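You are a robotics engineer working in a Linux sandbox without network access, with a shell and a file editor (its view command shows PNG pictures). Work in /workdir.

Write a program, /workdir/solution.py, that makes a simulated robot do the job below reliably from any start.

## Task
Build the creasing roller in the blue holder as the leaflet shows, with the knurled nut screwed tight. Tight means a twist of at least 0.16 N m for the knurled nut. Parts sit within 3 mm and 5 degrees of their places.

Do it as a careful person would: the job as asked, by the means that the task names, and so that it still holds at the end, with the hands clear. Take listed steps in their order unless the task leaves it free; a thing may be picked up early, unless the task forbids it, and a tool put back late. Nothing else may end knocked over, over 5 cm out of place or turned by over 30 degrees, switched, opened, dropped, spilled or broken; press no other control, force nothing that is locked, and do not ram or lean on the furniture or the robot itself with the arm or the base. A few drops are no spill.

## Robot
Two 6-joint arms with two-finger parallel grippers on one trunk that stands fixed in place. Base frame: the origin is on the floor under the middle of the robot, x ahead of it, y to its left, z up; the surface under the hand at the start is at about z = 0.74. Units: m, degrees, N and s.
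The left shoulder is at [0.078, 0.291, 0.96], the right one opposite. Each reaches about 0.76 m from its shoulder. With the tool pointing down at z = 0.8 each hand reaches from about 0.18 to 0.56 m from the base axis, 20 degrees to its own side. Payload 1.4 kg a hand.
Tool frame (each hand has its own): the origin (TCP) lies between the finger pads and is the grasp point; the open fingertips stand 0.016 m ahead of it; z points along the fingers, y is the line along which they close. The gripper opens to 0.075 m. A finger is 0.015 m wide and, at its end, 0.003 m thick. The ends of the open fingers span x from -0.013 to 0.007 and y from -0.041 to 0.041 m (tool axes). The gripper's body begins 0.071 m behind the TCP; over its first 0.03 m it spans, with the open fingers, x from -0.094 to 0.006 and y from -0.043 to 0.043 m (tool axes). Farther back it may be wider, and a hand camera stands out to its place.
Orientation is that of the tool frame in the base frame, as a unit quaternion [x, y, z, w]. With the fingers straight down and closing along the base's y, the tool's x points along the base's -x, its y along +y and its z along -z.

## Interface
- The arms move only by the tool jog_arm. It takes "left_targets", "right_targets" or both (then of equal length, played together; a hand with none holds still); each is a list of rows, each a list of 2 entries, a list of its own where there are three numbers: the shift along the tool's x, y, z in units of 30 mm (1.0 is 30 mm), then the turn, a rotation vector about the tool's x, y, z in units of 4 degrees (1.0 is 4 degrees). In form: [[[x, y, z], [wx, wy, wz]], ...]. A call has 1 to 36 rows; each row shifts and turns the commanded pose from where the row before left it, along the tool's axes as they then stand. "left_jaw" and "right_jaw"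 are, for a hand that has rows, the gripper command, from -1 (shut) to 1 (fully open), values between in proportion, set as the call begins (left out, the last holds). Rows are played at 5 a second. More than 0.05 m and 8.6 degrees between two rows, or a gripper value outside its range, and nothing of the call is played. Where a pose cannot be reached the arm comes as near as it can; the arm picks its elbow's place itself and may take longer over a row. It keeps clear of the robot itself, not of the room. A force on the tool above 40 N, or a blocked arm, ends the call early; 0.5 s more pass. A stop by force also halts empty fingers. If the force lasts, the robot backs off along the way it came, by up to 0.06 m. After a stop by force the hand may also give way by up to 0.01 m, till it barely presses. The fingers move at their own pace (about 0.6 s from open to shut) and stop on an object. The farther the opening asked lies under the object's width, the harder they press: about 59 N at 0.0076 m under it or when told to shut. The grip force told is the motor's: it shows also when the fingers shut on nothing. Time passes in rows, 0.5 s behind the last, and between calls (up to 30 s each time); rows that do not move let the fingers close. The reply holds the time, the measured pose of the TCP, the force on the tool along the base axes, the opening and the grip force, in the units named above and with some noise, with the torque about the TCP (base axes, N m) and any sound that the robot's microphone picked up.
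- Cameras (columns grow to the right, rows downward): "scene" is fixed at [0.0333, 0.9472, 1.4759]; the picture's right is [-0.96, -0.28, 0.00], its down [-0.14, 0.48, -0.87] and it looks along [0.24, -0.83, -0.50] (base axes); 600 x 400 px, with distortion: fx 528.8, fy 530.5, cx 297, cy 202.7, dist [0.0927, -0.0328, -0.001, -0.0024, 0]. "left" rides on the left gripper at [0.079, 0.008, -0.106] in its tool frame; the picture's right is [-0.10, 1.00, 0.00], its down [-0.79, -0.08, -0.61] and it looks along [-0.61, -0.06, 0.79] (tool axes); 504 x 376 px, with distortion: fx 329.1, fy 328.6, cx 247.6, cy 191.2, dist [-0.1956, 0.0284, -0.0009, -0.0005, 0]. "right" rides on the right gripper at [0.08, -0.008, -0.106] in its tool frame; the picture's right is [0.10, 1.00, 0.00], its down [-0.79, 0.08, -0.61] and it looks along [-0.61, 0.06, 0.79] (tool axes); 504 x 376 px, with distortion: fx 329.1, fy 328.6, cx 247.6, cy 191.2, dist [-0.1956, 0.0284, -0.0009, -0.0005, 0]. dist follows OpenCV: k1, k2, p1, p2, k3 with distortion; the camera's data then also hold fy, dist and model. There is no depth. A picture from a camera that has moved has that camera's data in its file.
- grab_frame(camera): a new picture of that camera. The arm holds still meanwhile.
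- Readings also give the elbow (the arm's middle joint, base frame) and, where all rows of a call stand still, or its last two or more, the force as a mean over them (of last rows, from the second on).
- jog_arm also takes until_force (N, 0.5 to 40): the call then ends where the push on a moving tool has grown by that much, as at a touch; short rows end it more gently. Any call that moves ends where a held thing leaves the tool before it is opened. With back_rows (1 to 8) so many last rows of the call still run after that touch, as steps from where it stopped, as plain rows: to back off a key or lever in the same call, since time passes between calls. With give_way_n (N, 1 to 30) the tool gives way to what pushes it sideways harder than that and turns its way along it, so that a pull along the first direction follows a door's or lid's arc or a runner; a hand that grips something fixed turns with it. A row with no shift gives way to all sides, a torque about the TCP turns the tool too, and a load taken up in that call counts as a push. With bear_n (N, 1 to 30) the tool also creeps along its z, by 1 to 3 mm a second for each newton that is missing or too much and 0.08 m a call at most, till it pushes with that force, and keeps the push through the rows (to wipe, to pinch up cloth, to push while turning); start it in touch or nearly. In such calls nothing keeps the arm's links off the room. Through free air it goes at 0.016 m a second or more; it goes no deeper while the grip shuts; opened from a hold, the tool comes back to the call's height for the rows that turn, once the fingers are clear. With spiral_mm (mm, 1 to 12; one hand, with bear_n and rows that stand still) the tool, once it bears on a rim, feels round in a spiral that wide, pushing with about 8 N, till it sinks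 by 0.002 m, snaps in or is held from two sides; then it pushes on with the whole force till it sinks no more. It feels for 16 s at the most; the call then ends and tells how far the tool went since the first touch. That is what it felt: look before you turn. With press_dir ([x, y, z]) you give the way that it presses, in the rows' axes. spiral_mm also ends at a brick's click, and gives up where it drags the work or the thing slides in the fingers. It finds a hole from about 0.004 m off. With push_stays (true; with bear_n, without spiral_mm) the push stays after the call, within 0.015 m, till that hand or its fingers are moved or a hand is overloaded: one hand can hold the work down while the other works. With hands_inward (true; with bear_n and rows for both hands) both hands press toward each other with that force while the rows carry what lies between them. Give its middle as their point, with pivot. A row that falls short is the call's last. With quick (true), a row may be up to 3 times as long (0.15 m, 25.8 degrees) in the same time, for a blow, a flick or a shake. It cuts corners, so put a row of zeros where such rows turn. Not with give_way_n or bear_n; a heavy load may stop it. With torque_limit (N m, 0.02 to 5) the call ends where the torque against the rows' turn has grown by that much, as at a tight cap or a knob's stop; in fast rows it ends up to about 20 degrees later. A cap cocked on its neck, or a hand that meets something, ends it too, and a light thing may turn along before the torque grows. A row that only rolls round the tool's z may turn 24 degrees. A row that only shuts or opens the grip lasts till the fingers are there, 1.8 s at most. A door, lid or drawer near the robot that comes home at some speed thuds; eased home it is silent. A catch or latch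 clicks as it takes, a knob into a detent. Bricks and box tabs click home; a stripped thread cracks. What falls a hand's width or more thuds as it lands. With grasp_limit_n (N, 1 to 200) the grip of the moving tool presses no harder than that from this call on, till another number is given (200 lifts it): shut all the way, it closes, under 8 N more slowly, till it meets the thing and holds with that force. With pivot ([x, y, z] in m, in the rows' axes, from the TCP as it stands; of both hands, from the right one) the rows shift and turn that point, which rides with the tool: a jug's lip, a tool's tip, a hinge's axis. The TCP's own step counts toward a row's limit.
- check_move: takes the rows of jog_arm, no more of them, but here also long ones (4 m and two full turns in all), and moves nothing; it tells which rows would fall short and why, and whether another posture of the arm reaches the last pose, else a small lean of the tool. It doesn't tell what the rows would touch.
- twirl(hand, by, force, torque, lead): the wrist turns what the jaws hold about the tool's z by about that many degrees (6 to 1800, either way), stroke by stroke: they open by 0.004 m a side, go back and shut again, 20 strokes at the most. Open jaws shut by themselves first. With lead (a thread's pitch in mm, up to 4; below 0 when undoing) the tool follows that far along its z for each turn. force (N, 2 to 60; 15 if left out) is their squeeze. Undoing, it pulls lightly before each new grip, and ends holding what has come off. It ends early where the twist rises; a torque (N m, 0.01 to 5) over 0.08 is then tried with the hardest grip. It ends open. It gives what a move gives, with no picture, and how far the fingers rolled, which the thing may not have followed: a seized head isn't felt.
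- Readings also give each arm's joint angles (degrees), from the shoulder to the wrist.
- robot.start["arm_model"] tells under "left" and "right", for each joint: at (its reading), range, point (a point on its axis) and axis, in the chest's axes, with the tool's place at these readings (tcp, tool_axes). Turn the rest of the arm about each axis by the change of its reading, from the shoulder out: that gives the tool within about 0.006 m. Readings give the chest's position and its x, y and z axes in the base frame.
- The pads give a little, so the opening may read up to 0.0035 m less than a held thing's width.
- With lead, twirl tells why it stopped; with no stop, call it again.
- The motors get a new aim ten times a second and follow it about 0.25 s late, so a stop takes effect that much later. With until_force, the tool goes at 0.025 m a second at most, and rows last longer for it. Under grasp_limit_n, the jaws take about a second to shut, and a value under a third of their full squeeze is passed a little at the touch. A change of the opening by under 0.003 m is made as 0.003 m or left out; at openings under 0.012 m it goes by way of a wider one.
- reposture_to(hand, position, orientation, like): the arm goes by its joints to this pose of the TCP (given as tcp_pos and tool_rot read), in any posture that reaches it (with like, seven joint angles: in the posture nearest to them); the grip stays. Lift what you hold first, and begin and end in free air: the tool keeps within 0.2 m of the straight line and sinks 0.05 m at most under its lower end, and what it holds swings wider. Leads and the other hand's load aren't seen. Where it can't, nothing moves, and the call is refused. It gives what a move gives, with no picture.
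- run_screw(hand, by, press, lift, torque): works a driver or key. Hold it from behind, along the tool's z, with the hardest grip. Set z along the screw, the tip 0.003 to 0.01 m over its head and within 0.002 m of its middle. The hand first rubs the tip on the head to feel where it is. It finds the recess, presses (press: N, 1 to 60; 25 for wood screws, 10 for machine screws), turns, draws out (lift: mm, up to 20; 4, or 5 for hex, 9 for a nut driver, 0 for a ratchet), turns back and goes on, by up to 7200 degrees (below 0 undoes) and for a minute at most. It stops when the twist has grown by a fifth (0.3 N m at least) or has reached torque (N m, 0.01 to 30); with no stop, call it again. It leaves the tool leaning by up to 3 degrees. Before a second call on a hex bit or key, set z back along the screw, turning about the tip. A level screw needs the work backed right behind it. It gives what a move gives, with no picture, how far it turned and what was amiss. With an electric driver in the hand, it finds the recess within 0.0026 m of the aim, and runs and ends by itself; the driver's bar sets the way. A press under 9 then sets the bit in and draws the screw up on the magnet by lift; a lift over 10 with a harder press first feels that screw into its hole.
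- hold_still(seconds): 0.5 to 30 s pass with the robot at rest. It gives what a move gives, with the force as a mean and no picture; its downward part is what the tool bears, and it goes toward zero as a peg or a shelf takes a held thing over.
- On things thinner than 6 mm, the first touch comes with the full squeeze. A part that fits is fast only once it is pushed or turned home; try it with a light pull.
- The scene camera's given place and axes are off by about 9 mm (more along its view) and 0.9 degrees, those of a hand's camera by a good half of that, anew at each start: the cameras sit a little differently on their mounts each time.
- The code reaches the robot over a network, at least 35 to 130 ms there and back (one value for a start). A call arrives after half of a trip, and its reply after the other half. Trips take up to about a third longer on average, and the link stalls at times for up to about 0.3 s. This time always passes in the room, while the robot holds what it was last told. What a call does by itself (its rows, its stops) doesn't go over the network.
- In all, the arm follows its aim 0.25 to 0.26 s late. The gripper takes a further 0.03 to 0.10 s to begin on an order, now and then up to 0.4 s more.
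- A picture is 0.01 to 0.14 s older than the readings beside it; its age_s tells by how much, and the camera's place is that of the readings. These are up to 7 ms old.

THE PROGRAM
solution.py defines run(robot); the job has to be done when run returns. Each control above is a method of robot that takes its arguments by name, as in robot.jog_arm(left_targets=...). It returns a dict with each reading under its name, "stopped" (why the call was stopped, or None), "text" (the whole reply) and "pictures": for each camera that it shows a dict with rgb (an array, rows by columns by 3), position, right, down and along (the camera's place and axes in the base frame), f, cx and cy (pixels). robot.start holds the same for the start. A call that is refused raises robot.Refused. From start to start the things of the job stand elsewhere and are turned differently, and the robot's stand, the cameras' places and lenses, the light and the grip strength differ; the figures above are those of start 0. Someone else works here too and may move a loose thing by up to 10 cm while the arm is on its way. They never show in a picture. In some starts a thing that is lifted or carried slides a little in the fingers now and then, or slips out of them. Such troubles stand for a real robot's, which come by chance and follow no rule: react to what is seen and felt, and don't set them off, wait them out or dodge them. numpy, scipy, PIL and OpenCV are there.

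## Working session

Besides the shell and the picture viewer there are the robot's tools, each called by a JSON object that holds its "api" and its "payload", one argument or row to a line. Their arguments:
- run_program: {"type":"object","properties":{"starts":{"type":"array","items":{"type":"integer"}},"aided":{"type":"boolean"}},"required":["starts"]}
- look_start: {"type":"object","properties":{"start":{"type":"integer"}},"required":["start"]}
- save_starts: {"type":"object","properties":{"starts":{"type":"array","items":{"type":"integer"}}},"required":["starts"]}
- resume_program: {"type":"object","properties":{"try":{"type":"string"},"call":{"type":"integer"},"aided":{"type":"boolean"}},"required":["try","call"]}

Start 0 reads:
clock: 0.0
left_tcp_pos: [0.2979, 0.1508, 0.9669]
left_tool_rot: [0.001, 1.0, 0.002, -0.001]
left_wrist_force: [-0.3, -0.1, 0.5]
left_ft_torque: [0.0, 0.02, 0.0]
left_opening: 0.0751
left_gripper_force: 0.1
left_joint angles: [28.0, 10.5, 0.0, 96.1, 73.6, 90.1, 27.9]
left_elbow: [0.1199, 0.2681, 1.22]
right_tcp_pos: [0.2962, -0.1531, 1.005]
right_tool_rot: [0.0, 1.0, 0.002, -0.002]
right_wrist_force: [-0.8, 0.3, -1.0]
right_ft_torque: [0.02, 0.02, -0.02]
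right_opening: 0.0751
right_gripper_force: 0.0
right_joint angles: [27.5, 10.0, 0.0, 88.1, 82.0, 89.7, 27.6]
right_elbow: [0.1178, -0.2701, 1.22]
chest position: [-0.0002, 0.0, 0.96]
chest axes: [[1.0, 0.0, 0.0], [0.0, 1.0, 0.0], [0.0, 0.0, 1.0]]
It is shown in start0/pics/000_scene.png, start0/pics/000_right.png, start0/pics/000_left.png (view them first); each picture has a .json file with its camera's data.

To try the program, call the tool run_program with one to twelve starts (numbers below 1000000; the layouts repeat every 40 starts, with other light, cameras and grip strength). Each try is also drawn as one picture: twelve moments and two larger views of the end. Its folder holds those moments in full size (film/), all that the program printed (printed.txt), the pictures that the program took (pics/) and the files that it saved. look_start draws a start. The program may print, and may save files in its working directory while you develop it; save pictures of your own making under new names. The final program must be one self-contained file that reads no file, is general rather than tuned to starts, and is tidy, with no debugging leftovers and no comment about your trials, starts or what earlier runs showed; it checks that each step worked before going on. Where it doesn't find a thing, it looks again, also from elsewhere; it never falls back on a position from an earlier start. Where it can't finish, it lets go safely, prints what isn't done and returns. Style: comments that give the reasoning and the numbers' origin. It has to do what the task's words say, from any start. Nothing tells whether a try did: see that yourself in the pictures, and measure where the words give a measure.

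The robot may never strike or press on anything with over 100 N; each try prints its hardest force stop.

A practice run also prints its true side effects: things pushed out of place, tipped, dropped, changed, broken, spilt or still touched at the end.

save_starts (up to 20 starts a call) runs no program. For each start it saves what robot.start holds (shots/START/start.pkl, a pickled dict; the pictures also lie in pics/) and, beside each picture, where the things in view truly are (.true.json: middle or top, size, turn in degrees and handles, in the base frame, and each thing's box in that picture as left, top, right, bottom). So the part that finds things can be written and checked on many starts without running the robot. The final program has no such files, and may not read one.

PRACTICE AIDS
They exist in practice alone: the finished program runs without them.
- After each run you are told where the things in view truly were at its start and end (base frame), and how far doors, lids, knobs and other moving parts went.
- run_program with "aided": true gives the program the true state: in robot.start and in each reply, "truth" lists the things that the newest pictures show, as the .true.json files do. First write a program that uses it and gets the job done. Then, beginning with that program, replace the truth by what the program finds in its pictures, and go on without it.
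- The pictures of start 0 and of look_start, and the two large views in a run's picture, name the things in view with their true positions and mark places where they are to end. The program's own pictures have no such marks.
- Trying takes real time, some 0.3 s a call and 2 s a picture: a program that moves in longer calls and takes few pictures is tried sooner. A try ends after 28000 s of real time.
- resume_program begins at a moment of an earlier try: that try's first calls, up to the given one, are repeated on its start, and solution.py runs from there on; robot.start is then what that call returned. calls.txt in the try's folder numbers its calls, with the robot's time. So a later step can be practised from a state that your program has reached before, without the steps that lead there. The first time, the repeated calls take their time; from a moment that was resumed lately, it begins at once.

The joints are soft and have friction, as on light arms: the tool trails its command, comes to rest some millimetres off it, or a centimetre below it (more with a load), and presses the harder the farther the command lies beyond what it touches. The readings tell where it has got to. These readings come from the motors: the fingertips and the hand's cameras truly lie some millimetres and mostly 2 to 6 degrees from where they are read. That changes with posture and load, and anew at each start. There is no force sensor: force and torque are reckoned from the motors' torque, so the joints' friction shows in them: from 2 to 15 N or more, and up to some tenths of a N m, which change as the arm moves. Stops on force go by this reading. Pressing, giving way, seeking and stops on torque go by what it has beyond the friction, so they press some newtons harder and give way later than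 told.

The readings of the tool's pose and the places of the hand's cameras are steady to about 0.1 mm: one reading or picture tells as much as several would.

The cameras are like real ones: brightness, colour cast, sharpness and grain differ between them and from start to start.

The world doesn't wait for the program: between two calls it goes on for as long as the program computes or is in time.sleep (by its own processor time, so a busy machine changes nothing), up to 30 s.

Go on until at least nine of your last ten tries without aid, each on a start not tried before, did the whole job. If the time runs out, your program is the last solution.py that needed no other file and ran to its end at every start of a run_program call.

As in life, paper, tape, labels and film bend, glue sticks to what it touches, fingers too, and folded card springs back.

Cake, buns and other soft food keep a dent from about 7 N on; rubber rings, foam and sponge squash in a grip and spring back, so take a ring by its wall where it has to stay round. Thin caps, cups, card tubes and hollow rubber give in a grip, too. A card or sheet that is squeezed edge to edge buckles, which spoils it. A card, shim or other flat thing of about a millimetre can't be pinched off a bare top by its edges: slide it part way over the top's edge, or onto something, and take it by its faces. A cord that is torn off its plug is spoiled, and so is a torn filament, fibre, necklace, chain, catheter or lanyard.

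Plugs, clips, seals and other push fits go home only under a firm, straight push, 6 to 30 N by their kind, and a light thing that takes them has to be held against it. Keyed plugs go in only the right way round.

```bash
cd /workdir; ls -laR . | head -50; cat start0/pics/*.json; nproc; free -g; python3 -c "import numpy, scipy, cv2, PIL; print(numpy.__version__, scipy.__version__, cv2.__version__, PIL.__version__)"
```

```text
.:
total 16
drwxr-xr-x  4 agent agent 4096 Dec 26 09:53 .
drwxr-xr-x 22 root  root  4096 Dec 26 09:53 ..
drwxr-xr-x  2 agent agent 4096 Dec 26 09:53 pics
drwxr-xr-x  3 agent agent 4096 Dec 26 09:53 start0

./pics:
total 8
drwxr-xr-x 2 agent agent 4096 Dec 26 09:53 .
drwxr-xr-x 4 agent agent 4096 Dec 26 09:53 ..

./start0:
total 12
drwxr-xr-x 3 agent agent 4096 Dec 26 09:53 .
drwxr-xr-x 4 agent agent 4096 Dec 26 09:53 ..
drwxr-xr-x 2 agent agent 4096 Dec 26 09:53 pics

./start0/pics:
total 900
drwxr-xr-x 2 agent agent   4096 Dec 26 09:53 .
drwxr-xr-x 3 agent agent   4096 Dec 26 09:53 ..
-rw-r--r-- 1 agent agent    277 Jan  1  1970 000_left.json
-rw-r--r-- 1 agent agent 269180 Jan  1  1970 000_left.png
-rw-r--r-- 1 agent agent    278 Jan  1  1970 000_right.json
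-rw-r--r-- 1 agent agent 234101 Jan  1  1970 000_right.png
-rw-r--r-- 1 agent agent    277 Jan  1  1970 000_scene.json
-rw-r--r-- 1 agent agent 391774 Jan  1  1970 000_scene.png
{"position": [0.2186, 0.1585, 1.0731], "right": [0.1001, 0.995, 0.0038], "down": [0.7885, -0.0816, 0.6095], "along": [0.6068, -0.058, -0.7927], "f": 329.1, "cx": 247.6, "cy": 191.2, "fy": 328.6, "dist": [-0.1956, 0.0284, -0.0009, -0.0005, 0], "model": "radial", "age_s": 0.047}{"position": [0.2167, -0.1617, 1.1123], "right": [-0.0957, 0.9954, 0.0046], "down": [0.7898, 0.0731, 0.609], "along": [0.6059, 0.0618, -0.7931], "f": 329.1, "cx": 247.6, "cy": 191.2, "fy": 328.6, "dist": [-0.1956, 0.0284, -0.0009, -0.0005, 0], "model": "radial", "age_s": 0.052}{"position": [0.0333, 0.9472, 1.4759], "right": [-0.9605, -0.2783, 0.0], "down": [-0.1391, 0.4802, -0.8661], "along": [0.241, -0.8318, -0.4999], "f": 528.8, "cx": 297.0, "cy": 202.7, "fy": 530.5, "dist": [0.0927, -0.0328, -0.001, -0.0024, 0], "model": "radial", "age_s": 0.041}2
               total        used        free      shared  buff/cache   available
Mem:               3           0           3           0           0           3
Swap:              0           0           0
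2.3.5 1.16.1 4.12.0 12.3.0
```

View /workdir/start0/pics/000_scene.png

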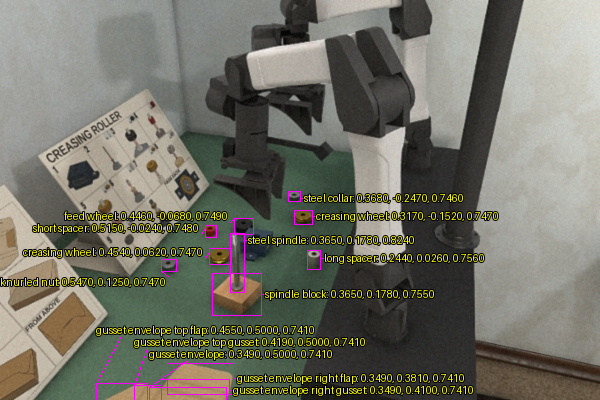

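View /workdir/start0/pics/000_right.png

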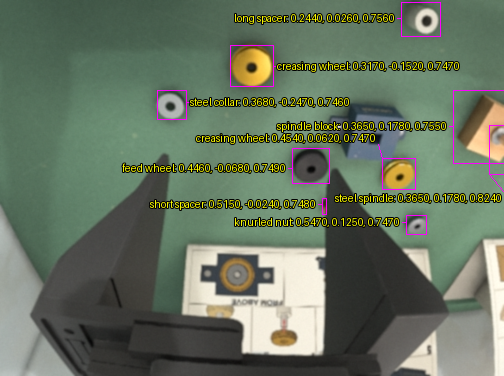

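View /workdir/start0/pics/000_left.png

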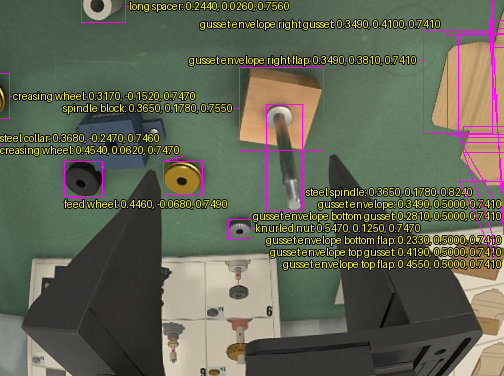

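{"api": "save_starts", "payload": {
  "starts": [0,1,2,3,4,5,6,7,8,9,10,11,12,13,14,15,16,17,18,19]
}}

```text
shots/0: start.pkl, pics/000_scene.true.json, pics/000_right.true.json, pics/000_left.true.json
shots/1: start.pkl, pics/000_scene.true.json, pics/000_right.true.json, pics/000_left.true.json
shots/2: start.pkl, pics/000_scene.true.json, pics/000_right.true.json, pics/000_left.true.json
shots/3: start.pkl, pics/000_scene.true.json, pics/000_right.true.json, pics/000_left.true.json
shots/4: start.pkl, pics/000_scene.true.json, pics/000_right.true.json, pics/000_left.true.json
shots/5: start.pkl, pics/000_scene.true.json, pics/000_right.true.json, pics/000_left.true.json
shots/6: start.pkl, pics/000_scene.true.json, pics/000_right.true.json, pics/000_left.true.json
shots/7: start.pkl, pics/000_scene.true.json, pics/000_right.true.json, pics/000_left.true.json
shots/8: start.pkl, pics/000_scene.true.json, pics/000_right.true.json, pics/000_left.true.json
shots/9: start.pkl, pics/000_scene.true.json, pics/000_right.true.json, pics/000_left.true.json
shots/10: start.pkl, pics/000_scene.true.json, pics/000_right.true.json, pics/000_left.true.json
shots/11: start.pkl, pics/000_scene.true.json, pics/000_right.true.json, pics/000_left.true.json
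shots/12: start.pkl, pics/000_scene.true.json, pics/000_right.true.json, pics/000_left.true.json
shots/13: start.pkl, pics/000_scene.true.json, pics/000_right.true.json, pics/000_left.true.json
shots/14: start.pkl, pics/000_scene.true.json, pics/000_right.true.json, pics/000_left.true.json
shots/15: start.pkl, pics/000_scene.true.json, pics/000_right.true.json, pics/000_left.true.json
shots/16: start.pkl, pics/000_scene.true.json, pics/000_right.true.json, pics/000_left.true.json
shots/17: start.pkl, pics/000_scene.true.json, pics/000_right.true.json, pics/000_left.true.json
shots/18: start.pkl, pics/000_scene.true.json, pics/000_right.true.json, pics/000_left.true.json
shots/19: start.pkl, pics/000_scene.true.json, pics/000_right.true.json, pics/000_left.true.json
```

{"api": "look_start", "payload": {
  "start": 1
}}

```text
clock: 0.0
left_tcp_pos: [0.2832, 0.1774, 1.0202]
left_tool_rot: [-0.001, 1.0, -0.001, -0.001]
left_wrist_force: [0.1, 0.2, -0.3]
left_ft_torque: [-0.05, -0.04, 0.0]
left_opening: 0.0751
left_gripper_force: 0.0
left_joint angles: [24.6, 5.4, 0.0, 89.9, 84.8, 89.8, 24.7]
left_elbow: [0.101, 0.2812, 1.2228]
right_tcp_pos: [0.3133, -0.1131, 0.9669]
right_tool_rot: [0.0, 1.0, 0.003, -0.001]
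right_wrist_force: [-0.2, 0.2, -0.1]
right_ft_torque: [-0.04, 0.01, -0.03]
right_opening: 0.0751
right_gripper_force: 0.1
right_joint angles: [32.0, 17.4, 0.0, 87.5, 75.1, 89.7, 32.0]
right_elbow: [0.144, -0.2479, 1.2121]
chest position: [0.0001, -0.0, 0.96]
chest axes: [[1.0, 0.0, 0.0], [0.0, 1.0, 0.0], [0.0, 0.0, 1.0]]
pictures: runs/002_start1/pics/000_scene.png, runs/002_start1/pics/000_right.png, runs/002_start1/pics/000_left.png
```

{"api": "save_starts", "payload": {
  "starts": [20,21,22,23,24,25,26,27,28,29,30,31,32,33,34,35,36,37,38,39]
}}

```text
shots/20: start.pkl, pics/000_scene.true.json, pics/000_right.true.json, pics/000_left.true.json
shots/21: start.pkl, pics/000_scene.true.json, pics/000_right.true.json, pics/000_left.true.json
shots/22: start.pkl, pics/000_scene.true.json, pics/000_right.true.json, pics/000_left.true.json
shots/23: start.pkl, pics/000_scene.true.json, pics/000_right.true.json, pics/000_left.true.json
shots/24: start.pkl, pics/000_scene.true.json, pics/000_right.true.json, pics/000_left.true.json
shots/25: start.pkl, pics/000_scene.true.json, pics/000_right.true.json, pics/000_left.true.json
shots/26: start.pkl, pics/000_scene.true.json, pics/000_right.true.json, pics/000_left.true.json
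shots/27: start.pkl, pics/000_scene.true.json, pics/000_right.true.json, pics/000_left.true.json
shots/28: start.pkl, pics/000_scene.true.json, pics/000_right.true.json, pics/000_left.true.json
shots/29: start.pkl, pics/000_scene.true.json, pics/000_right.true.json, pics/000_left.true.json
shots/30: start.pkl, pics/000_scene.true.json, pics/000_right.true.json, pics/000_left.true.json
shots/31: start.pkl, pics/000_scene.true.json, pics/000_right.true.json, pics/000_left.true.json
shots/32: start.pkl, pics/000_scene.true.json, pics/000_right.true.json, pics/000_left.true.json
shots/33: start.pkl, pics/000_scene.true.json, pics/000_right.true.json, pics/000_left.true.json
shots/34: start.pkl, pics/000_scene.true.json, pics/000_right.true.json, pics/000_left.true.json
shots/35: start.pkl, pics/000_scene.true.json, pics/000_right.true.json, pics/000_left.true.json
shots/36: start.pkl, pics/000_scene.true.json, pics/000_right.true.json, pics/000_left.true.json
shots/37: start.pkl, pics/000_scene.true.json, pics/000_right.true.json, pics/000_left.true.json
shots/38: start.pkl, pics/000_scene.true.json, pics/000_right.true.json, pics/000_left.true.json
shots/39: start.pkl, pics/000_scene.true.json, pics/000_right.true.json, pics/000_left.true.json
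```

```bash
cd /workdir; ls shots/0 shots/0/pics; cat shots/0/pics/000_scene.true.json; echo; cat shots/0/pics/000_left.true.json; python3 -c "
import pickle
d=pickle.load(open('shots/0/start.pkl','rb'))
for k,v in d.items():
    if k=='pictures':
        for c,p in v.items(): print(c,{a:(b if a!='rgb' else b.shape) for a,b in p.items()})
    else: print(k,':',v)
"
```

```text
shots/0:
pics
start.pkl

shots/0/pics:
000_left.json
000_left.png
000_left.true.json
000_right.json
000_right.png
000_right.true.json
000_scene.json
000_scene.png
000_scene.true.json
{"time_s": 0.0, "things": [{"name": "steel spindle", "centre": [0.365, 0.178, 0.824], "size": [0.026, 0.026, 0.153], "yaw": -103.0, "tilt": 0, "foot_top_z": [0.748, 0.901], "box": [230, 233, 244, 292]}, {"name": "feed wheel", "centre": [0.446, -0.068, 0.749], "size": [0.046, 0.046, 0.018], "yaw": -84.0, "tilt": 0, "foot_top_z": [0.74, 0.758], "box": [234, 218, 253, 234]}, {"name": "short spacer", "centre": [0.515, -0.024, 0.748], "size": [0.026, 0.026, 0.016], "yaw": -60.0, "tilt": 0, "foot_top_z": [0.74, 0.756], "box": [205, 225, 216, 237]}, {"name": "creasing wheel", "centre": [0.454, 0.062, 0.747], "size": [0.048, 0.048, 0.014], "yaw": 110.0, "tilt": 0, "foot_top_z": [0.74, 0.754], "box": [209, 248, 231, 264]}, {"name": "long spacer", "centre": [0.244, 0.026, 0.756], "size": [0.026, 0.026, 0.032], "yaw": -7.0, "tilt": 0, "foot_top_z": [0.74, 0.772], "box": [307, 250, 320, 269]}, {"name": "creasing wheel", "centre": [0.317, -0.152, 0.747], "size": [0.048, 0.048, 0.014], "yaw": 25.0, "tilt": 0, "foot_top_z": [0.74, 0.754], "box": [294, 210, 312, 224]}, {"name": "steel collar", "centre": [0.368, -0.247, 0.746], "size": [0.032, 0.032, 0.012], "yaw": -170.0, "tilt": 0, "foot_top_z": [0.74, 0.752], "box": [288, 191, 300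, 201]}, {"name": "knurled nut", "centre": [0.547, 0.125, 0.747], "size": [0.031, 0.031, 0.015], "yaw": -5.0, "tilt": 0, "foot_top_z": [0.74, 0.755], "box": [161, 259, 176, 271]}, {"name": "spindle block", "centre": [0.365, 0.178, 0.755], "size": [0.07, 0.07, 0.03], "yaw": -103.0, "tilt": 0, "foot_top_z": [0.74, 0.77], "box": [212, 273, 261, 315]}, {"name": "gusset envelope right flap", "centre": [0.349, 0.381, 0.741], "handles": [[0.349, 0.368, 0.741]], "moves": "turns", "axis": [-1.0, 0.0, 0.0], "pivot": [0.349, 0.4, 0.741], "now": -0.0, "shut_open": [90.0, 0.0], "box": [167, 363, 233, 394]}, {"name": "gusset envelope right gusset", "centre": [0.349, 0.41, 0.741], "moves": "turns", "axis": [-1.0, 0.0, 0.0], "pivot": [0.349, 0.42, 0.741], "now": -0.0, "shut_open": [90.0, 0.0], "box": [161, 379, 229, 405]}, {"name": "gusset envelope bottom gusset", "centre": [0.281, 0.5, 0.741], "moves": "turns", "axis": [0.0, 1.0, 0.0], "pivot": [0.292, 0.5, 0.741], "now": 0.0, "shut_open": [90.0, 0.0]}, {"name": "gusset envelope", "centre": [0.349, 0.5, 0.741], "size": [0.16, 0.115, 0.002], "yaw": -90.0, "tilt": 0, "foot_top_z": [0.74, 0.741], "box": [149, 387, 226, 407]}, {"name": "gusset envelope bottom flap", "centre": [0.233, 0.5, 0.741], "handles": [[0.2, 0.481, 0.741]], "moves": "turns", "axis": [0.0, 1.0, 0.0], "pivot": [0.27, 0.5, 0.741], "now": 0.0, "shut_open": [90.0, 0.0]}, {"name": "gusset envelope top gusset", "centre": [0.419, 0.5, 0.741], "moves": "turns", "axis": [0.0, -1.0, 0.0], "pivot": [0.407, 0.5, 0.741], "now": 0.0, "shut_open": [90.0, 0.0], "box": [134, 385, 161, 408]}, {"name": "gusset envelope top flap", "centre": [0.455, 0.5, 0.741], "moves": "turns", "axis": [0.0, -1.0, 0.0], "pivot": [0.431, 0.5, 0.741], "now": 0.0, "shut_open": [90.0, 0.0], "box": [96, 383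, 147, 408]}]}
{"time_s": 0.0, "things": [{"name": "steel spindle", "centre": [0.365, 0.178, 0.824], "size": [0.026, 0.026, 0.153], "yaw": -103.0, "tilt": 0, "foot_top_z": [0.748, 0.901], "box": [266, 104, 302, 210]}, {"name": "feed wheel", "centre": [0.446, -0.068, 0.749], "size": [0.046, 0.046, 0.018], "yaw": -84.0, "tilt": 0, "foot_top_z": [0.74, 0.758], "box": [64, 161, 102, 196]}, {"name": "short spacer", "centre": [0.515, -0.024, 0.748], "size": [0.026, 0.026, 0.016], "yaw": -60.0, "tilt": 0, "foot_top_z": [0.74, 0.756]}, {"name": "creasing wheel", "centre": [0.454, 0.062, 0.747], "size": [0.048, 0.048, 0.014], "yaw": 110.0, "tilt": 0, "foot_top_z": [0.74, 0.754], "box": [163, 161, 202, 194]}, {"name": "long spacer", "centre": [0.244, 0.026, 0.756], "size": [0.026, 0.026, 0.032], "yaw": -7.0, "tilt": 0, "foot_top_z": [0.74, 0.772], "box": [81, -17, 125, 22]}, {"name": "creasing wheel", "centre": [0.317, -0.152, 0.747], "size": [0.048, 0.048, 0.014], "yaw": 25.0, "tilt": 0, "foot_top_z": [0.74, 0.754], "box": [-32, 73, 9, 118]}, {"name": "steel collar", "centre": [0.368, -0.247, 0.746], "size": [0.032, 0.032, 0.012], "yaw": -170.0, "tilt": 0, "foot_top_z": [0.74, 0.752], "box": [-36, 136, -32, 148]}, {"name": "knurled nut", "centre": [0.547, 0.125, 0.747], "size": [0.031, 0.031, 0.015], "yaw": -5.0, "tilt": 0, "foot_top_z": [0.74, 0.755], "box": [228, 219, 251, 239]}, {"name": "spindle block", "centre": [0.365, 0.178, 0.755], "size": [0.07, 0.07, 0.03], "yaw": -103.0, "tilt": 0, "foot_top_z": [0.74, 0.77], "box": [239, 67, 323, 150]}, {"name": "gusset envelope right flap", "centre": [0.349, 0.381, 0.741], "handles": [[0.349, 0.368, 0.741]], "moves": "turns", "axis": [-1.0, 0.0, 0.0], "pivot": [0.349, 0.4, 0.741], "now": -0.0, "shut_open": [90.0, 0.0], "box": [423, 31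, 492, 133]}, {"name": "gusset envelope right gusset", "centre": [0.349, 0.41, 0.741], "moves": "turns", "axis": [-1.0, 0.0, 0.0], "pivot": [0.349, 0.42, 0.741], "now": -0.0, "shut_open": [90.0, 0.0], "box": [447, 34, 506, 134]}, {"name": "gusset envelope bottom gusset", "centre": [0.281, 0.5, 0.741], "moves": "turns", "axis": [0.0, 1.0, 0.0], "pivot": [0.292, 0.5, 0.741], "now": 0.0, "shut_open": [90.0, 0.0], "box": [490, 20, 518, 47]}, {"name": "gusset envelope", "centre": [0.349, 0.5, 0.741], "size": [0.16, 0.115, 0.002], "yaw": -90.0, "tilt": 0, "foot_top_z": [0.74, 0.741], "box": [458, 33, 529, 137]}, {"name": "gusset envelope bottom flap", "centre": [0.233, 0.5, 0.741], "handles": [[0.2, 0.481, 0.741]], "moves": "turns", "axis": [0.0, 1.0, 0.0], "pivot": [0.27, 0.5, 0.741], "now": 0.0, "shut_open": [90.0, 0.0], "box": [492, -5, 514, 28]}, {"name": "gusset envelope top gusset", "centre": [0.419, 0.5, 0.741], "moves": "turns", "axis": [0.0, -1.0, 0.0], "pivot": [0.407, 0.5, 0.741], "now": 0.0, "shut_open": [90.0, 0.0], "box": [463, 126, 530, 152]}, {"name": "gusset envelope top flap", "centre": [0.455, 0.5, 0.741], "moves": "turns", "axis": [0.0, -1.0, 0.0], "pivot": [0.431, 0.5, 0.741], "now": 0.0, "shut_open": [90.0, 0.0], "box": [459, 142, 531, 181]}]}stopped : None
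text : clock: 0.0
left_tcp_pos: [0.2979, 0.1508, 0.9669]
left_tool_rot: [0.001, 1.0, 0.002, -0.001]
left_wrist_force: [-0.3, -0.1, 0.5]
left_ft_torque: [0.0, 0.02, 0.0]
left_opening: 0.0751
left_gripper_force: 0.1
left_joint angles: [28.0, 10.5, 0.0, 96.1, 73.6, 90.1, 27.9]
left_elbow: [0.1199, 0.2681, 1.22]
right_tcp_pos: [0.2962, -0.1531, 1.005]
right_tool_rot: [0.0, 1.0, 0.002, -0.002]
right_wrist_force: [-0.8, 0.3, -1.0]
right_ft_torque: [0.02, 0.02, -0.02]
right_opening: 0.0751
right_gripper_force: 0.0
right_joint angles: [27.5, 10.0, 0.0, 88.1, 82.0, 89.7, 27.6]
right_elbow: [0.1178, -0.2701, 1.22]
chest position: [-0.0002, 0.0, 0.96]
chest axes: [[1.0, 0.0, 0.0], [0.0, 1.0, 0.0], [0.0, 0.0, 1.0]]
clock : 0.0
left_tcp_pos : [0.2979, 0.1508, 0.9669]
left_tool_rot : [0.001, 1.0, 0.002, -0.001]
left_wrist_force : [-0.3, -0.1, 0.5]
left_ft_torque : [0.0, 0.02, 0.0]
left_opening : 0.0751
left_gripper_force : 0.1
left_joint angles : [28.0, 10.5, 0.0, 96.1, 73.6, 90.1, 27.9]
left_elbow : [0.1199, 0.2681, 1.22]
right_tcp_pos : [0.2962, -0.1531, 1.005]
right_tool_rot : [0.0, 1.0, 0.002, -0.002]
right_wrist_force : [-0.8, 0.3, -1.0]
right_ft_torque : [0.02, 0.02, -0.02]
right_opening : 0.0751
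right_gripper_force : 0.0
right_joint angles : [27.5, 10.0, 0.0, 88.1, 82.0, 89.7, 27.6]
right_elbow : [0.1178, -0.2701, 1.22]
chest position : [-0.0002, 0.0, 0.96]
chest axes : [[1.0, 0.0, 0.0], [0.0, 1.0, 0.0], [0.0, 0.0, 1.0]]
scene {'position': array([0.0333, 0.9472, 1.4759]), 'right': array([-0.9605, -0.2783,  0.    ]), 'down': array([-0.1391,  0.4802, -0.8661]), 'along': array([ 0.241 , -0.8318, -0.4999]), 'f': 528.8, 'cx': 297.0, 'cy': 202.7, 'fy': 530.5, 'dist': array([ 0.0927, -0.0328, -0.001 , -0.0024,  0.    ]), 'model': 'radial', 'age_s': 0.041, 'rgb': (400, 600, 3)}
right {'position': array([ 0.2167, -0.1617,  1.1123]), 'right': array([-0.0957,  0.9954,  0.0046]), 'down': array([0.7898, 0.0731, 0.609 ]), 'along': array([ 0.6059,  0.0618, -0.7931]), 'f': 329.1, 'cx': 247.6, 'cy': 191.2, 'fy': 328.6, 'dist': array([-0.1956,  0.0284, -0.0009, -0.0005,  0.    ]), 'model': 'radial', 'age_s': 0.052, 'rgb': (376, 504, 3)}
left {'position': array([0.2186, 0.1585, 1.0731]), 'right': array([0.1001, 0.995 , 0.0038]), 'down': array([ 0.7885, -0.0816,  0.6095]), 'along': array([ 0.6068, -0.058 , -0.7927]), 'f': 329.1, 'cx': 247.6, 'cy': 191.2, 'fy': 328.6, 'dist': array([-0.1956,  0.0284, -0.0009, -0.0005,  0.    ]), 'model': 'radial', 'age_s': 0.047, 'rgb': (376, 504, 3)}
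arm_model : {'left': {'at': [27.97, 10.48, 0.0, 96.12, 73.63, 90.12, 27.88], 'range': [[-148.0, 173.0], [-88.0, 118.0], [0.0, 0.0], [2.0, 175.0], [-88.0, 88.0], [2.0, 178.0], [-118.0, 118.0]], 'point': [[0.06, 0.3, -0.0409], [0.0777, 0.2906, 0.0], [0.0777, 0.2906, 0.0], [0.1201, 0.2681, 0.2596], [0.3426, 0.1499, 0.2471], [0.3772, 0.1316, 0.1729], [0.3422, 0.1502, 0.1378]], 'axis': [[0.0, 0.0, -1.0], [0.469, 0.8832, 0.0], [0.0, 0.0, 0.0], [0.469, 0.8832, 0.0], [0.469, 0.8832, 0.0], [0.8832, -0.469, -0.004], [0.0025, -0.0038, 1.0]], 'slides': [False, False, False, False, False, False, False], 'tcp': [0.2979, 0.1508, 0.0069], 'tool_axes': [[-1.0, 0.0015, 0.0025], [0.0015, 1.0, 0.0038], [-0.0025, 0.0038, -1.0]]}, 'right': {'at': [27.51, 9.97, 0.0, 88.08, 82.03, 89.71, 27.56], 'range': [[-148.0, 173.0], [-88.0, 118.0], [0.0, 0.0], [2.0, 175.0], [-88.0, 88.0], [2.0, 178.0], [-118.0, 118.0]], 'point': [[0.06, -0.3, -0.0409], [0.0777, -0.2907, 0.0], [0.0777, -0.2907, 0.0], [0.1182, -0.2696, 0.26], [0.3408, -0.1537, 0.2851], [0.3758, -0.1355, 0.2111], [0.3406, -0.1536, 0.1758]], 'axis': [[0.0, 0.0, 1.0], [-0.462, 0.8869, 0.0], [0.0, 0.0, 0.0], [-0.462, 0.8869, 0.0], [-0.462, 0.8869, 0.0], [-0.8869, -0.462, 0.0014], [-0.0036, 0.0038, -1.0]], 'slides': [False, False, False, False, False, False, False], 'tcp': [0.2962, -0.1531, 0.045], 'tool_axes': [[-1.0, 0.0008, 0.0036], [0.0008, 1.0, 0.0038], [-0.0036, 0.0038, -1.0]]}}
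```

```bash
cd /workdir; mkdir -p dev v; cat > dev/mont.py <<'E'
import pickle,sys,cv2,numpy as np
def load(s): return pickle.load(open(f'/workdir/shots/{s}/start.pkl','rb'))
if __name__=='__main__':
    out=sys.argv[1]; rows=[]
    for s in sys.argv[2:]:
        d=load(s); ims=[]
        for c in ['scene','left','right']:
            im=d['pictures'][c]['rgb']; im=cv2.copyMakeBorder(im,0,400-im.shape[0],0,0,cv2.BORDER_CONSTANT)
            ims.append(im)
        r=np.hstack(ims).copy(); cv2.putText(r,s,(5,20),0,0.7,(255,0,0),2); rows.append(r)
    cv2.imwrite(out,np.vstack(rows)[:,:,::-1])
E
python3 dev/mont.py v/m0.png 0 1 2 3; python3 dev/mont.py v/m1.png 4 5 6 7; python3 dev/mont.py v/m2.png 8 9 10 11
python3 - <<'E'
import json,glob
for s in range(40):
    th={}
    for c in ['scene','left','right']:
        for t in json.load(open(f'/workdir/shots/{s}/pics/000_{c}.true.json'))['things']:
            th[(t['name'],tuple(t['centre']))]=t
    print(s,'; '.join(f"{k[0]} {k[1][0]:.3f},{k[1][1]:.3f}" for k,t in sorted(th.items()) if 'size' in t))
E
```

```text
0 creasing wheel 0.317,-0.152; creasing wheel 0.454,0.062; feed wheel 0.446,-0.068; gusset envelope 0.349,0.500; knurled nut 0.547,0.125; long spacer 0.244,0.026; short spacer 0.515,-0.024; spindle block 0.365,0.178; steel collar 0.368,-0.247; steel spindle 0.365,0.178
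1 creasing wheel 0.416,-0.106; creasing wheel 0.645,-0.024; feed wheel 0.506,0.250; knurled nut 0.401,0.090; long spacer 0.536,0.094; short spacer 0.546,-0.070; spindle block 0.402,0.168; steel collar 0.456,0.082; steel spindle 0.402,0.168
2 creasing wheel 0.392,0.112; creasing wheel 0.587,0.036; feed wheel 0.583,0.308; knurled nut 0.582,0.169; long spacer 0.364,0.291; short spacer 0.520,0.014; spindle block 0.478,0.198; steel collar 0.514,-0.092; steel spindle 0.478,0.198
3 creasing wheel 0.244,-0.053; creasing wheel 0.447,0.029; feed wheel 0.390,-0.225; gusset envelope 0.349,0.450; knurled nut 0.439,-0.110; long spacer 0.278,0.082; short spacer 0.371,0.038; spindle block 0.403,0.152; steel collar 0.306,0.027; steel spindle 0.403,0.152
4 creasing wheel 0.410,-0.223; creasing wheel 0.589,0.117; feed wheel 0.405,0.202; knurled nut 0.300,0.133; long spacer 0.506,0.065; short spacer 0.494,-0.120; spindle block 0.401,0.296; steel collar 0.545,-0.035; steel spindle 0.401,0.296
5 creasing wheel 0.243,0.018; creasing wheel 0.423,-0.178; feed wheel 0.306,0.103; knurled nut 0.493,-0.203; leaflet 0.688,-0.008; long spacer 0.435,-0.073; short spacer 0.249,-0.113; spindle block 0.446,0.118; steel collar 0.448,0.041; steel spindle 0.446,0.118
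6 creasing wheel 0.448,-0.057; creasing wheel 0.552,0.109; feed wheel 0.379,0.008; knurled nut 0.365,0.276; long spacer 0.597,-0.033; short spacer 0.459,-0.188; spindle block 0.454,0.208; steel collar 0.301,0.032; steel spindle 0.454,0.208
7 creasing wheel 0.206,-0.231; creasing wheel 0.308,-0.095; feed wheel 0.552,0.072; gusset envelope 0.349,0.500; knurled nut 0.244,-0.096; long spacer 0.498,-0.063; short spacer 0.477,-0.135; spindle block 0.335,0.133; steel collar 0.308,-0.015; steel spindle 0.335,0.133
8 creasing wheel 0.273,0.009; creasing wheel 0.288,-0.105; feed wheel 0.524,-0.101; gusset envelope 0.349,0.450; knurled nut 0.315,-0.290; leaflet 0.702,-0.095; long spacer 0.428,-0.153; short spacer 0.234,-0.164; spindle block 0.343,0.122; steel collar 0.439,0.024; steel spindle 0.343,0.122
9 creasing wheel 0.254,0.058; creasing wheel 0.397,-0.148; feed wheel 0.339,-0.043; knurled nut 0.323,-0.128; long spacer 0.393,0.091; short spacer 0.515,-0.239; spindle block 0.479,0.123; steel collar 0.333,-0.272; steel spindle 0.479,0.123
10 creasing wheel 0.407,-0.195; creasing wheel 0.565,-0.168; feed wheel 0.360,-0.060; gusset envelope 0.449,0.450; knurled nut 0.321,-0.261; long spacer 0.341,0.040; short spacer 0.354,-0.129; spindle block 0.484,0.119; steel collar 0.608,0.005; steel spindle 0.484,0.119
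11 creasing wheel 0.469,-0.097; creasing wheel 0.500,-0.234; feed wheel 0.377,0.017; gusset envelope 0.399,0.600; knurled nut 0.400,-0.161; leaflet 0.648,0.131; long spacer 0.281,0.202; short spacer 0.306,0.112; spindle block 0.491,0.232; steel collar 0.511,0.021; steel spindle 0.491,0.232
12 creasing wheel 0.413,-0.128; creasing wheel 0.441,-0.222; feed wheel 0.259,0.209; knurled nut 0.344,-0.224; leaflet 0.688,0.046; long spacer 0.462,0.044; short spacer 0.285,-0.080; spindle block 0.405,0.143; steel collar 0.456,-0.038; steel spindle 0.405,0.143
13 creasing wheel 0.426,-0.205; creasing wheel 0.443,-0.361; feed wheel 0.502,-0.159; gusset envelope 0.349,0.400; knurled nut 0.459,0.019; long spacer 0.374,0.131; short spacer 0.213,-0.109; steel collar 0.339,-0.185; steel spindle 0.375,0.022
14 creasing wheel 0.496,-0.112; creasing wheel 0.563,-0.001; feed wheel 0.371,0.094; gusset envelope 0.399,0.550; knurled nut 0.417,-0.117; long spacer 0.443,0.230; short spacer 0.322,-0.017; spindle block 0.562,0.164; steel collar 0.442,0.172; steel spindle 0.562,0.164
15 creasing wheel 0.515,-0.046; creasing wheel 0.647,-0.121; feed wheel 0.455,0.335; knurled nut 0.440,-0.082; long spacer 0.598,0.105; short spacer 0.388,0.071; spindle block 0.468,0.211; steel collar 0.314,-0.008; steel spindle 0.468,0.211
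16 creasing wheel 0.305,0.385; creasing wheel 0.562,0.265; feed wheel 0.348,-0.070; knurled nut 0.564,-0.035; long spacer 0.314,0.016; short spacer 0.343,-0.231; spindle block 0.314,0.202; steel collar 0.444,-0.007; steel spindle 0.314,0.202
17 creasing wheel 0.506,-0.130; creasing wheel 0.564,0.048; feed wheel 0.451,0.353; knurled nut 0.426,0.099; long spacer 0.329,0.200; short spacer 0.456,-0.214; spindle block 0.574,0.199; steel collar 0.529,-0.031; steel spindle 0.574,0.199
18 creasing wheel 0.489,0.067; creasing wheel 0.517,-0.009; feed wheel 0.331,0.166; knurled nut 0.305,0.049; leaflet 0.725,-0.080; long spacer 0.365,0.243; short spacer 0.559,-0.152; spindle block 0.457,0.147; steel collar 0.204,-0.006; steel spindle 0.457,0.147
19 creasing wheel 0.282,-0.065; creasing wheel 0.328,0.118; feed wheel 0.354,0.036; gusset envelope 0.399,0.600; knurled nut 0.583,0.038; long spacer 0.621,0.243; short spacer 0.507,0.188; spindle block 0.482,0.289; steel collar 0.468,-0.150; steel spindle 0.482,0.289
20 creasing wheel 0.411,-0.111; creasing wheel 0.588,-0.117; feed wheel 0.593,-0.013; gusset envelope 0.449,0.450; knurled nut 0.453,0.097; leaflet 0.763,-0.113; long spacer 0.326,0.117; short spacer 0.486,-0.240; spindle block 0.554,0.139; steel collar 0.462,-0.358; steel spindle 0.554,0.139
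21 creasing wheel 0.317,-0.101; creasing wheel 0.393,0.089; feed wheel 0.234,-0.010; knurled nut 0.483,-0.329; leaflet 0.696,-0.036; long spacer 0.259,0.092; short spacer 0.520,-0.106; spindle block 0.486,0.103; steel collar 0.528,-0.046; steel spindle 0.486,0.103
22 creasing wheel 0.329,0.065; creasing wheel 0.391,-0.232; feed wheel 0.392,0.260; gusset envelope 0.399,0.550; knurled nut 0.477,-0.028; long spacer 0.283,0.156; short spacer 0.332,-0.136; spindle block 0.495,0.221; steel collar 0.514,0.086; steel spindle 0.495,0.221
23 creasing wheel 0.431,0.008; creasing wheel 0.552,-0.327; feed wheel 0.568,0.073; gusset envelope 0.449,0.450; knurled nut 0.545,-0.237; long spacer 0.596,-0.036; short spacer 0.362,0.026; spindle block 0.469,0.129; steel collar 0.325,-0.254; steel spindle 0.469,0.129
24 creasing wheel 0.213,-0.118; creasing wheel 0.394,-0.194; feed wheel 0.306,0.271; gusset envelope 0.349,0.500; knurled nut 0.265,0.157; leaflet 0.655,-0.050; long spacer 0.379,-0.097; short spacer 0.328,0.062; spindle block 0.375,0.154; steel collar 0.443,-0.096; steel spindle 0.375,0.154
25 creasing wheel 0.283,-0.009; creasing wheel 0.533,0.123; feed wheel 0.275,0.171; gusset envelope 0.399,0.500; knurled nut 0.310,-0.191; long spacer 0.363,-0.019; short spacer 0.542,0.064; spindle block 0.428,0.126; steel collar 0.524,-0.086; steel spindle 0.428,0.126
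26 creasing wheel 0.310,-0.135; creasing wheel 0.464,0.073; feed wheel 0.470,-0.036; gusset envelope 0.349,0.500; knurled nut 0.506,-0.261; long spacer 0.499,0.166; short spacer 0.273,0.071; spindle block 0.419,0.200; steel collar 0.270,-0.046; steel spindle 0.419,0.200
27 creasing wheel 0.206,0.223; creasing wheel 0.397,-0.170; feed wheel 0.302,-0.059; gusset envelope 0.349,0.500; knurled nut 0.344,0.199; leaflet 0.703,-0.025; long spacer 0.328,0.072; short spacer 0.307,0.012; spindle block 0.468,0.148; steel collar 0.503,-0.113; steel spindle 0.468,0.148
28 creasing wheel 0.332,-0.101; creasing wheel 0.464,-0.222; feed wheel 0.326,0.067; knurled nut 0.475,-0.135; long spacer 0.406,-0.017; short spacer 0.568,-0.104; spindle block 0.533,0.095; steel collar 0.531,-0.194; steel spindle 0.533,0.095
29 creasing wheel 0.233,0.221; creasing wheel 0.499,-0.135; feed wheel 0.379,0.292; gusset envelope 0.349,0.500; knurled nut 0.230,-0.203; leaflet 0.668,0.003; long spacer 0.509,0.172; short spacer 0.393,-0.208; spindle block 0.363,0.181; steel collar 0.273,-0.041; steel spindle 0.363,0.181
30 creasing wheel 0.281,-0.037; creasing wheel 0.466,-0.013; feed wheel 0.258,0.125; gusset envelope 0.399,0.600; knurled nut 0.397,-0.133; long spacer 0.286,0.193; short spacer 0.509,0.050; spindle block 0.364,0.273; steel collar 0.533,0.127; steel spindle 0.364,0.273
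31 creasing wheel 0.386,0.091; creasing wheel 0.569,-0.229; feed wheel 0.304,0.057; knurled nut 0.351,-0.049; long spacer 0.554,-0.026; short spacer 0.408,-0.176; spindle block 0.366,0.185; steel collar 0.513,-0.327; steel spindle 0.366,0.185
32 creasing wheel 0.460,0.060; creasing wheel 0.546,-0.266; feed wheel 0.224,0.199; knurled nut 0.321,0.080; leaflet 0.684,0.028; long spacer 0.418,-0.102; short spacer 0.303,-0.040; spindle block 0.406,0.201; steel collar 0.239,-0.113; steel spindle 0.406,0.201
33 creasing wheel 0.306,0.080; creasing wheel 0.460,-0.234; feed wheel 0.476,0.095; gusset envelope 0.349,0.550; knurled nut 0.561,0.242; leaflet 0.698,-0.013; long spacer 0.405,-0.051; short spacer 0.226,-0.064; spindle block 0.446,0.202; steel collar 0.309,-0.009; steel spindle 0.446,0.202
34 creasing wheel 0.333,-0.209; creasing wheel 0.378,-0.105; feed wheel 0.284,0.083; gusset envelope 0.399,0.500; knurled nut 0.518,-0.038; long spacer 0.597,0.152; short spacer 0.594,-0.021; spindle block 0.386,0.182; steel collar 0.249,-0.177; steel spindle 0.386,0.182
35 creasing wheel 0.346,-0.070; creasing wheel 0.624,-0.353; feed wheel 0.521,-0.042; knurled nut 0.598,-0.121; long spacer 0.381,-0.172; short spacer 0.433,-0.200; spindle block 0.421,0.101; steel collar 0.510,-0.189; steel spindle 0.421,0.101
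36 creasing wheel 0.479,-0.237; creasing wheel 0.506,-0.156; feed wheel 0.329,0.048; gusset envelope 0.399,0.400; knurled nut 0.516,-0.063; leaflet 0.744,-0.208; long spacer 0.612,-0.082; short spacer 0.576,-0.182; spindle block 0.458,0.028; steel collar 0.307,-0.100; steel spindle 0.458,0.028
37 creasing wheel 0.266,0.027; creasing wheel 0.384,0.114; feed wheel 0.594,-0.008; gusset envelope 0.399,0.450; knurled nut 0.486,-0.178; long spacer 0.574,0.098; short spacer 0.378,0.002; spindle block 0.479,0.127; steel collar 0.543,-0.077; steel spindle 0.479,0.127
38 creasing wheel 0.398,0.006; creasing wheel 0.523,-0.069; feed wheel 0.444,0.280; gusset envelope 0.449,0.550; knurled nut 0.519,0.218; long spacer 0.373,0.265; short spacer 0.541,0.151; spindle block 0.441,0.186; steel collar 0.615,-0.018; steel spindle 0.441,0.186
39 creasing wheel 0.457,-0.108; creasing wheel 0.589,-0.204; feed wheel 0.368,0.180; gusset envelope 0.399,0.500; knurled nut 0.569,-0.001; long spacer 0.330,-0.038; short spacer 0.505,0.086; spindle block 0.511,0.190; steel collar 0.360,0.091; steel spindle 0.511,0.190
```

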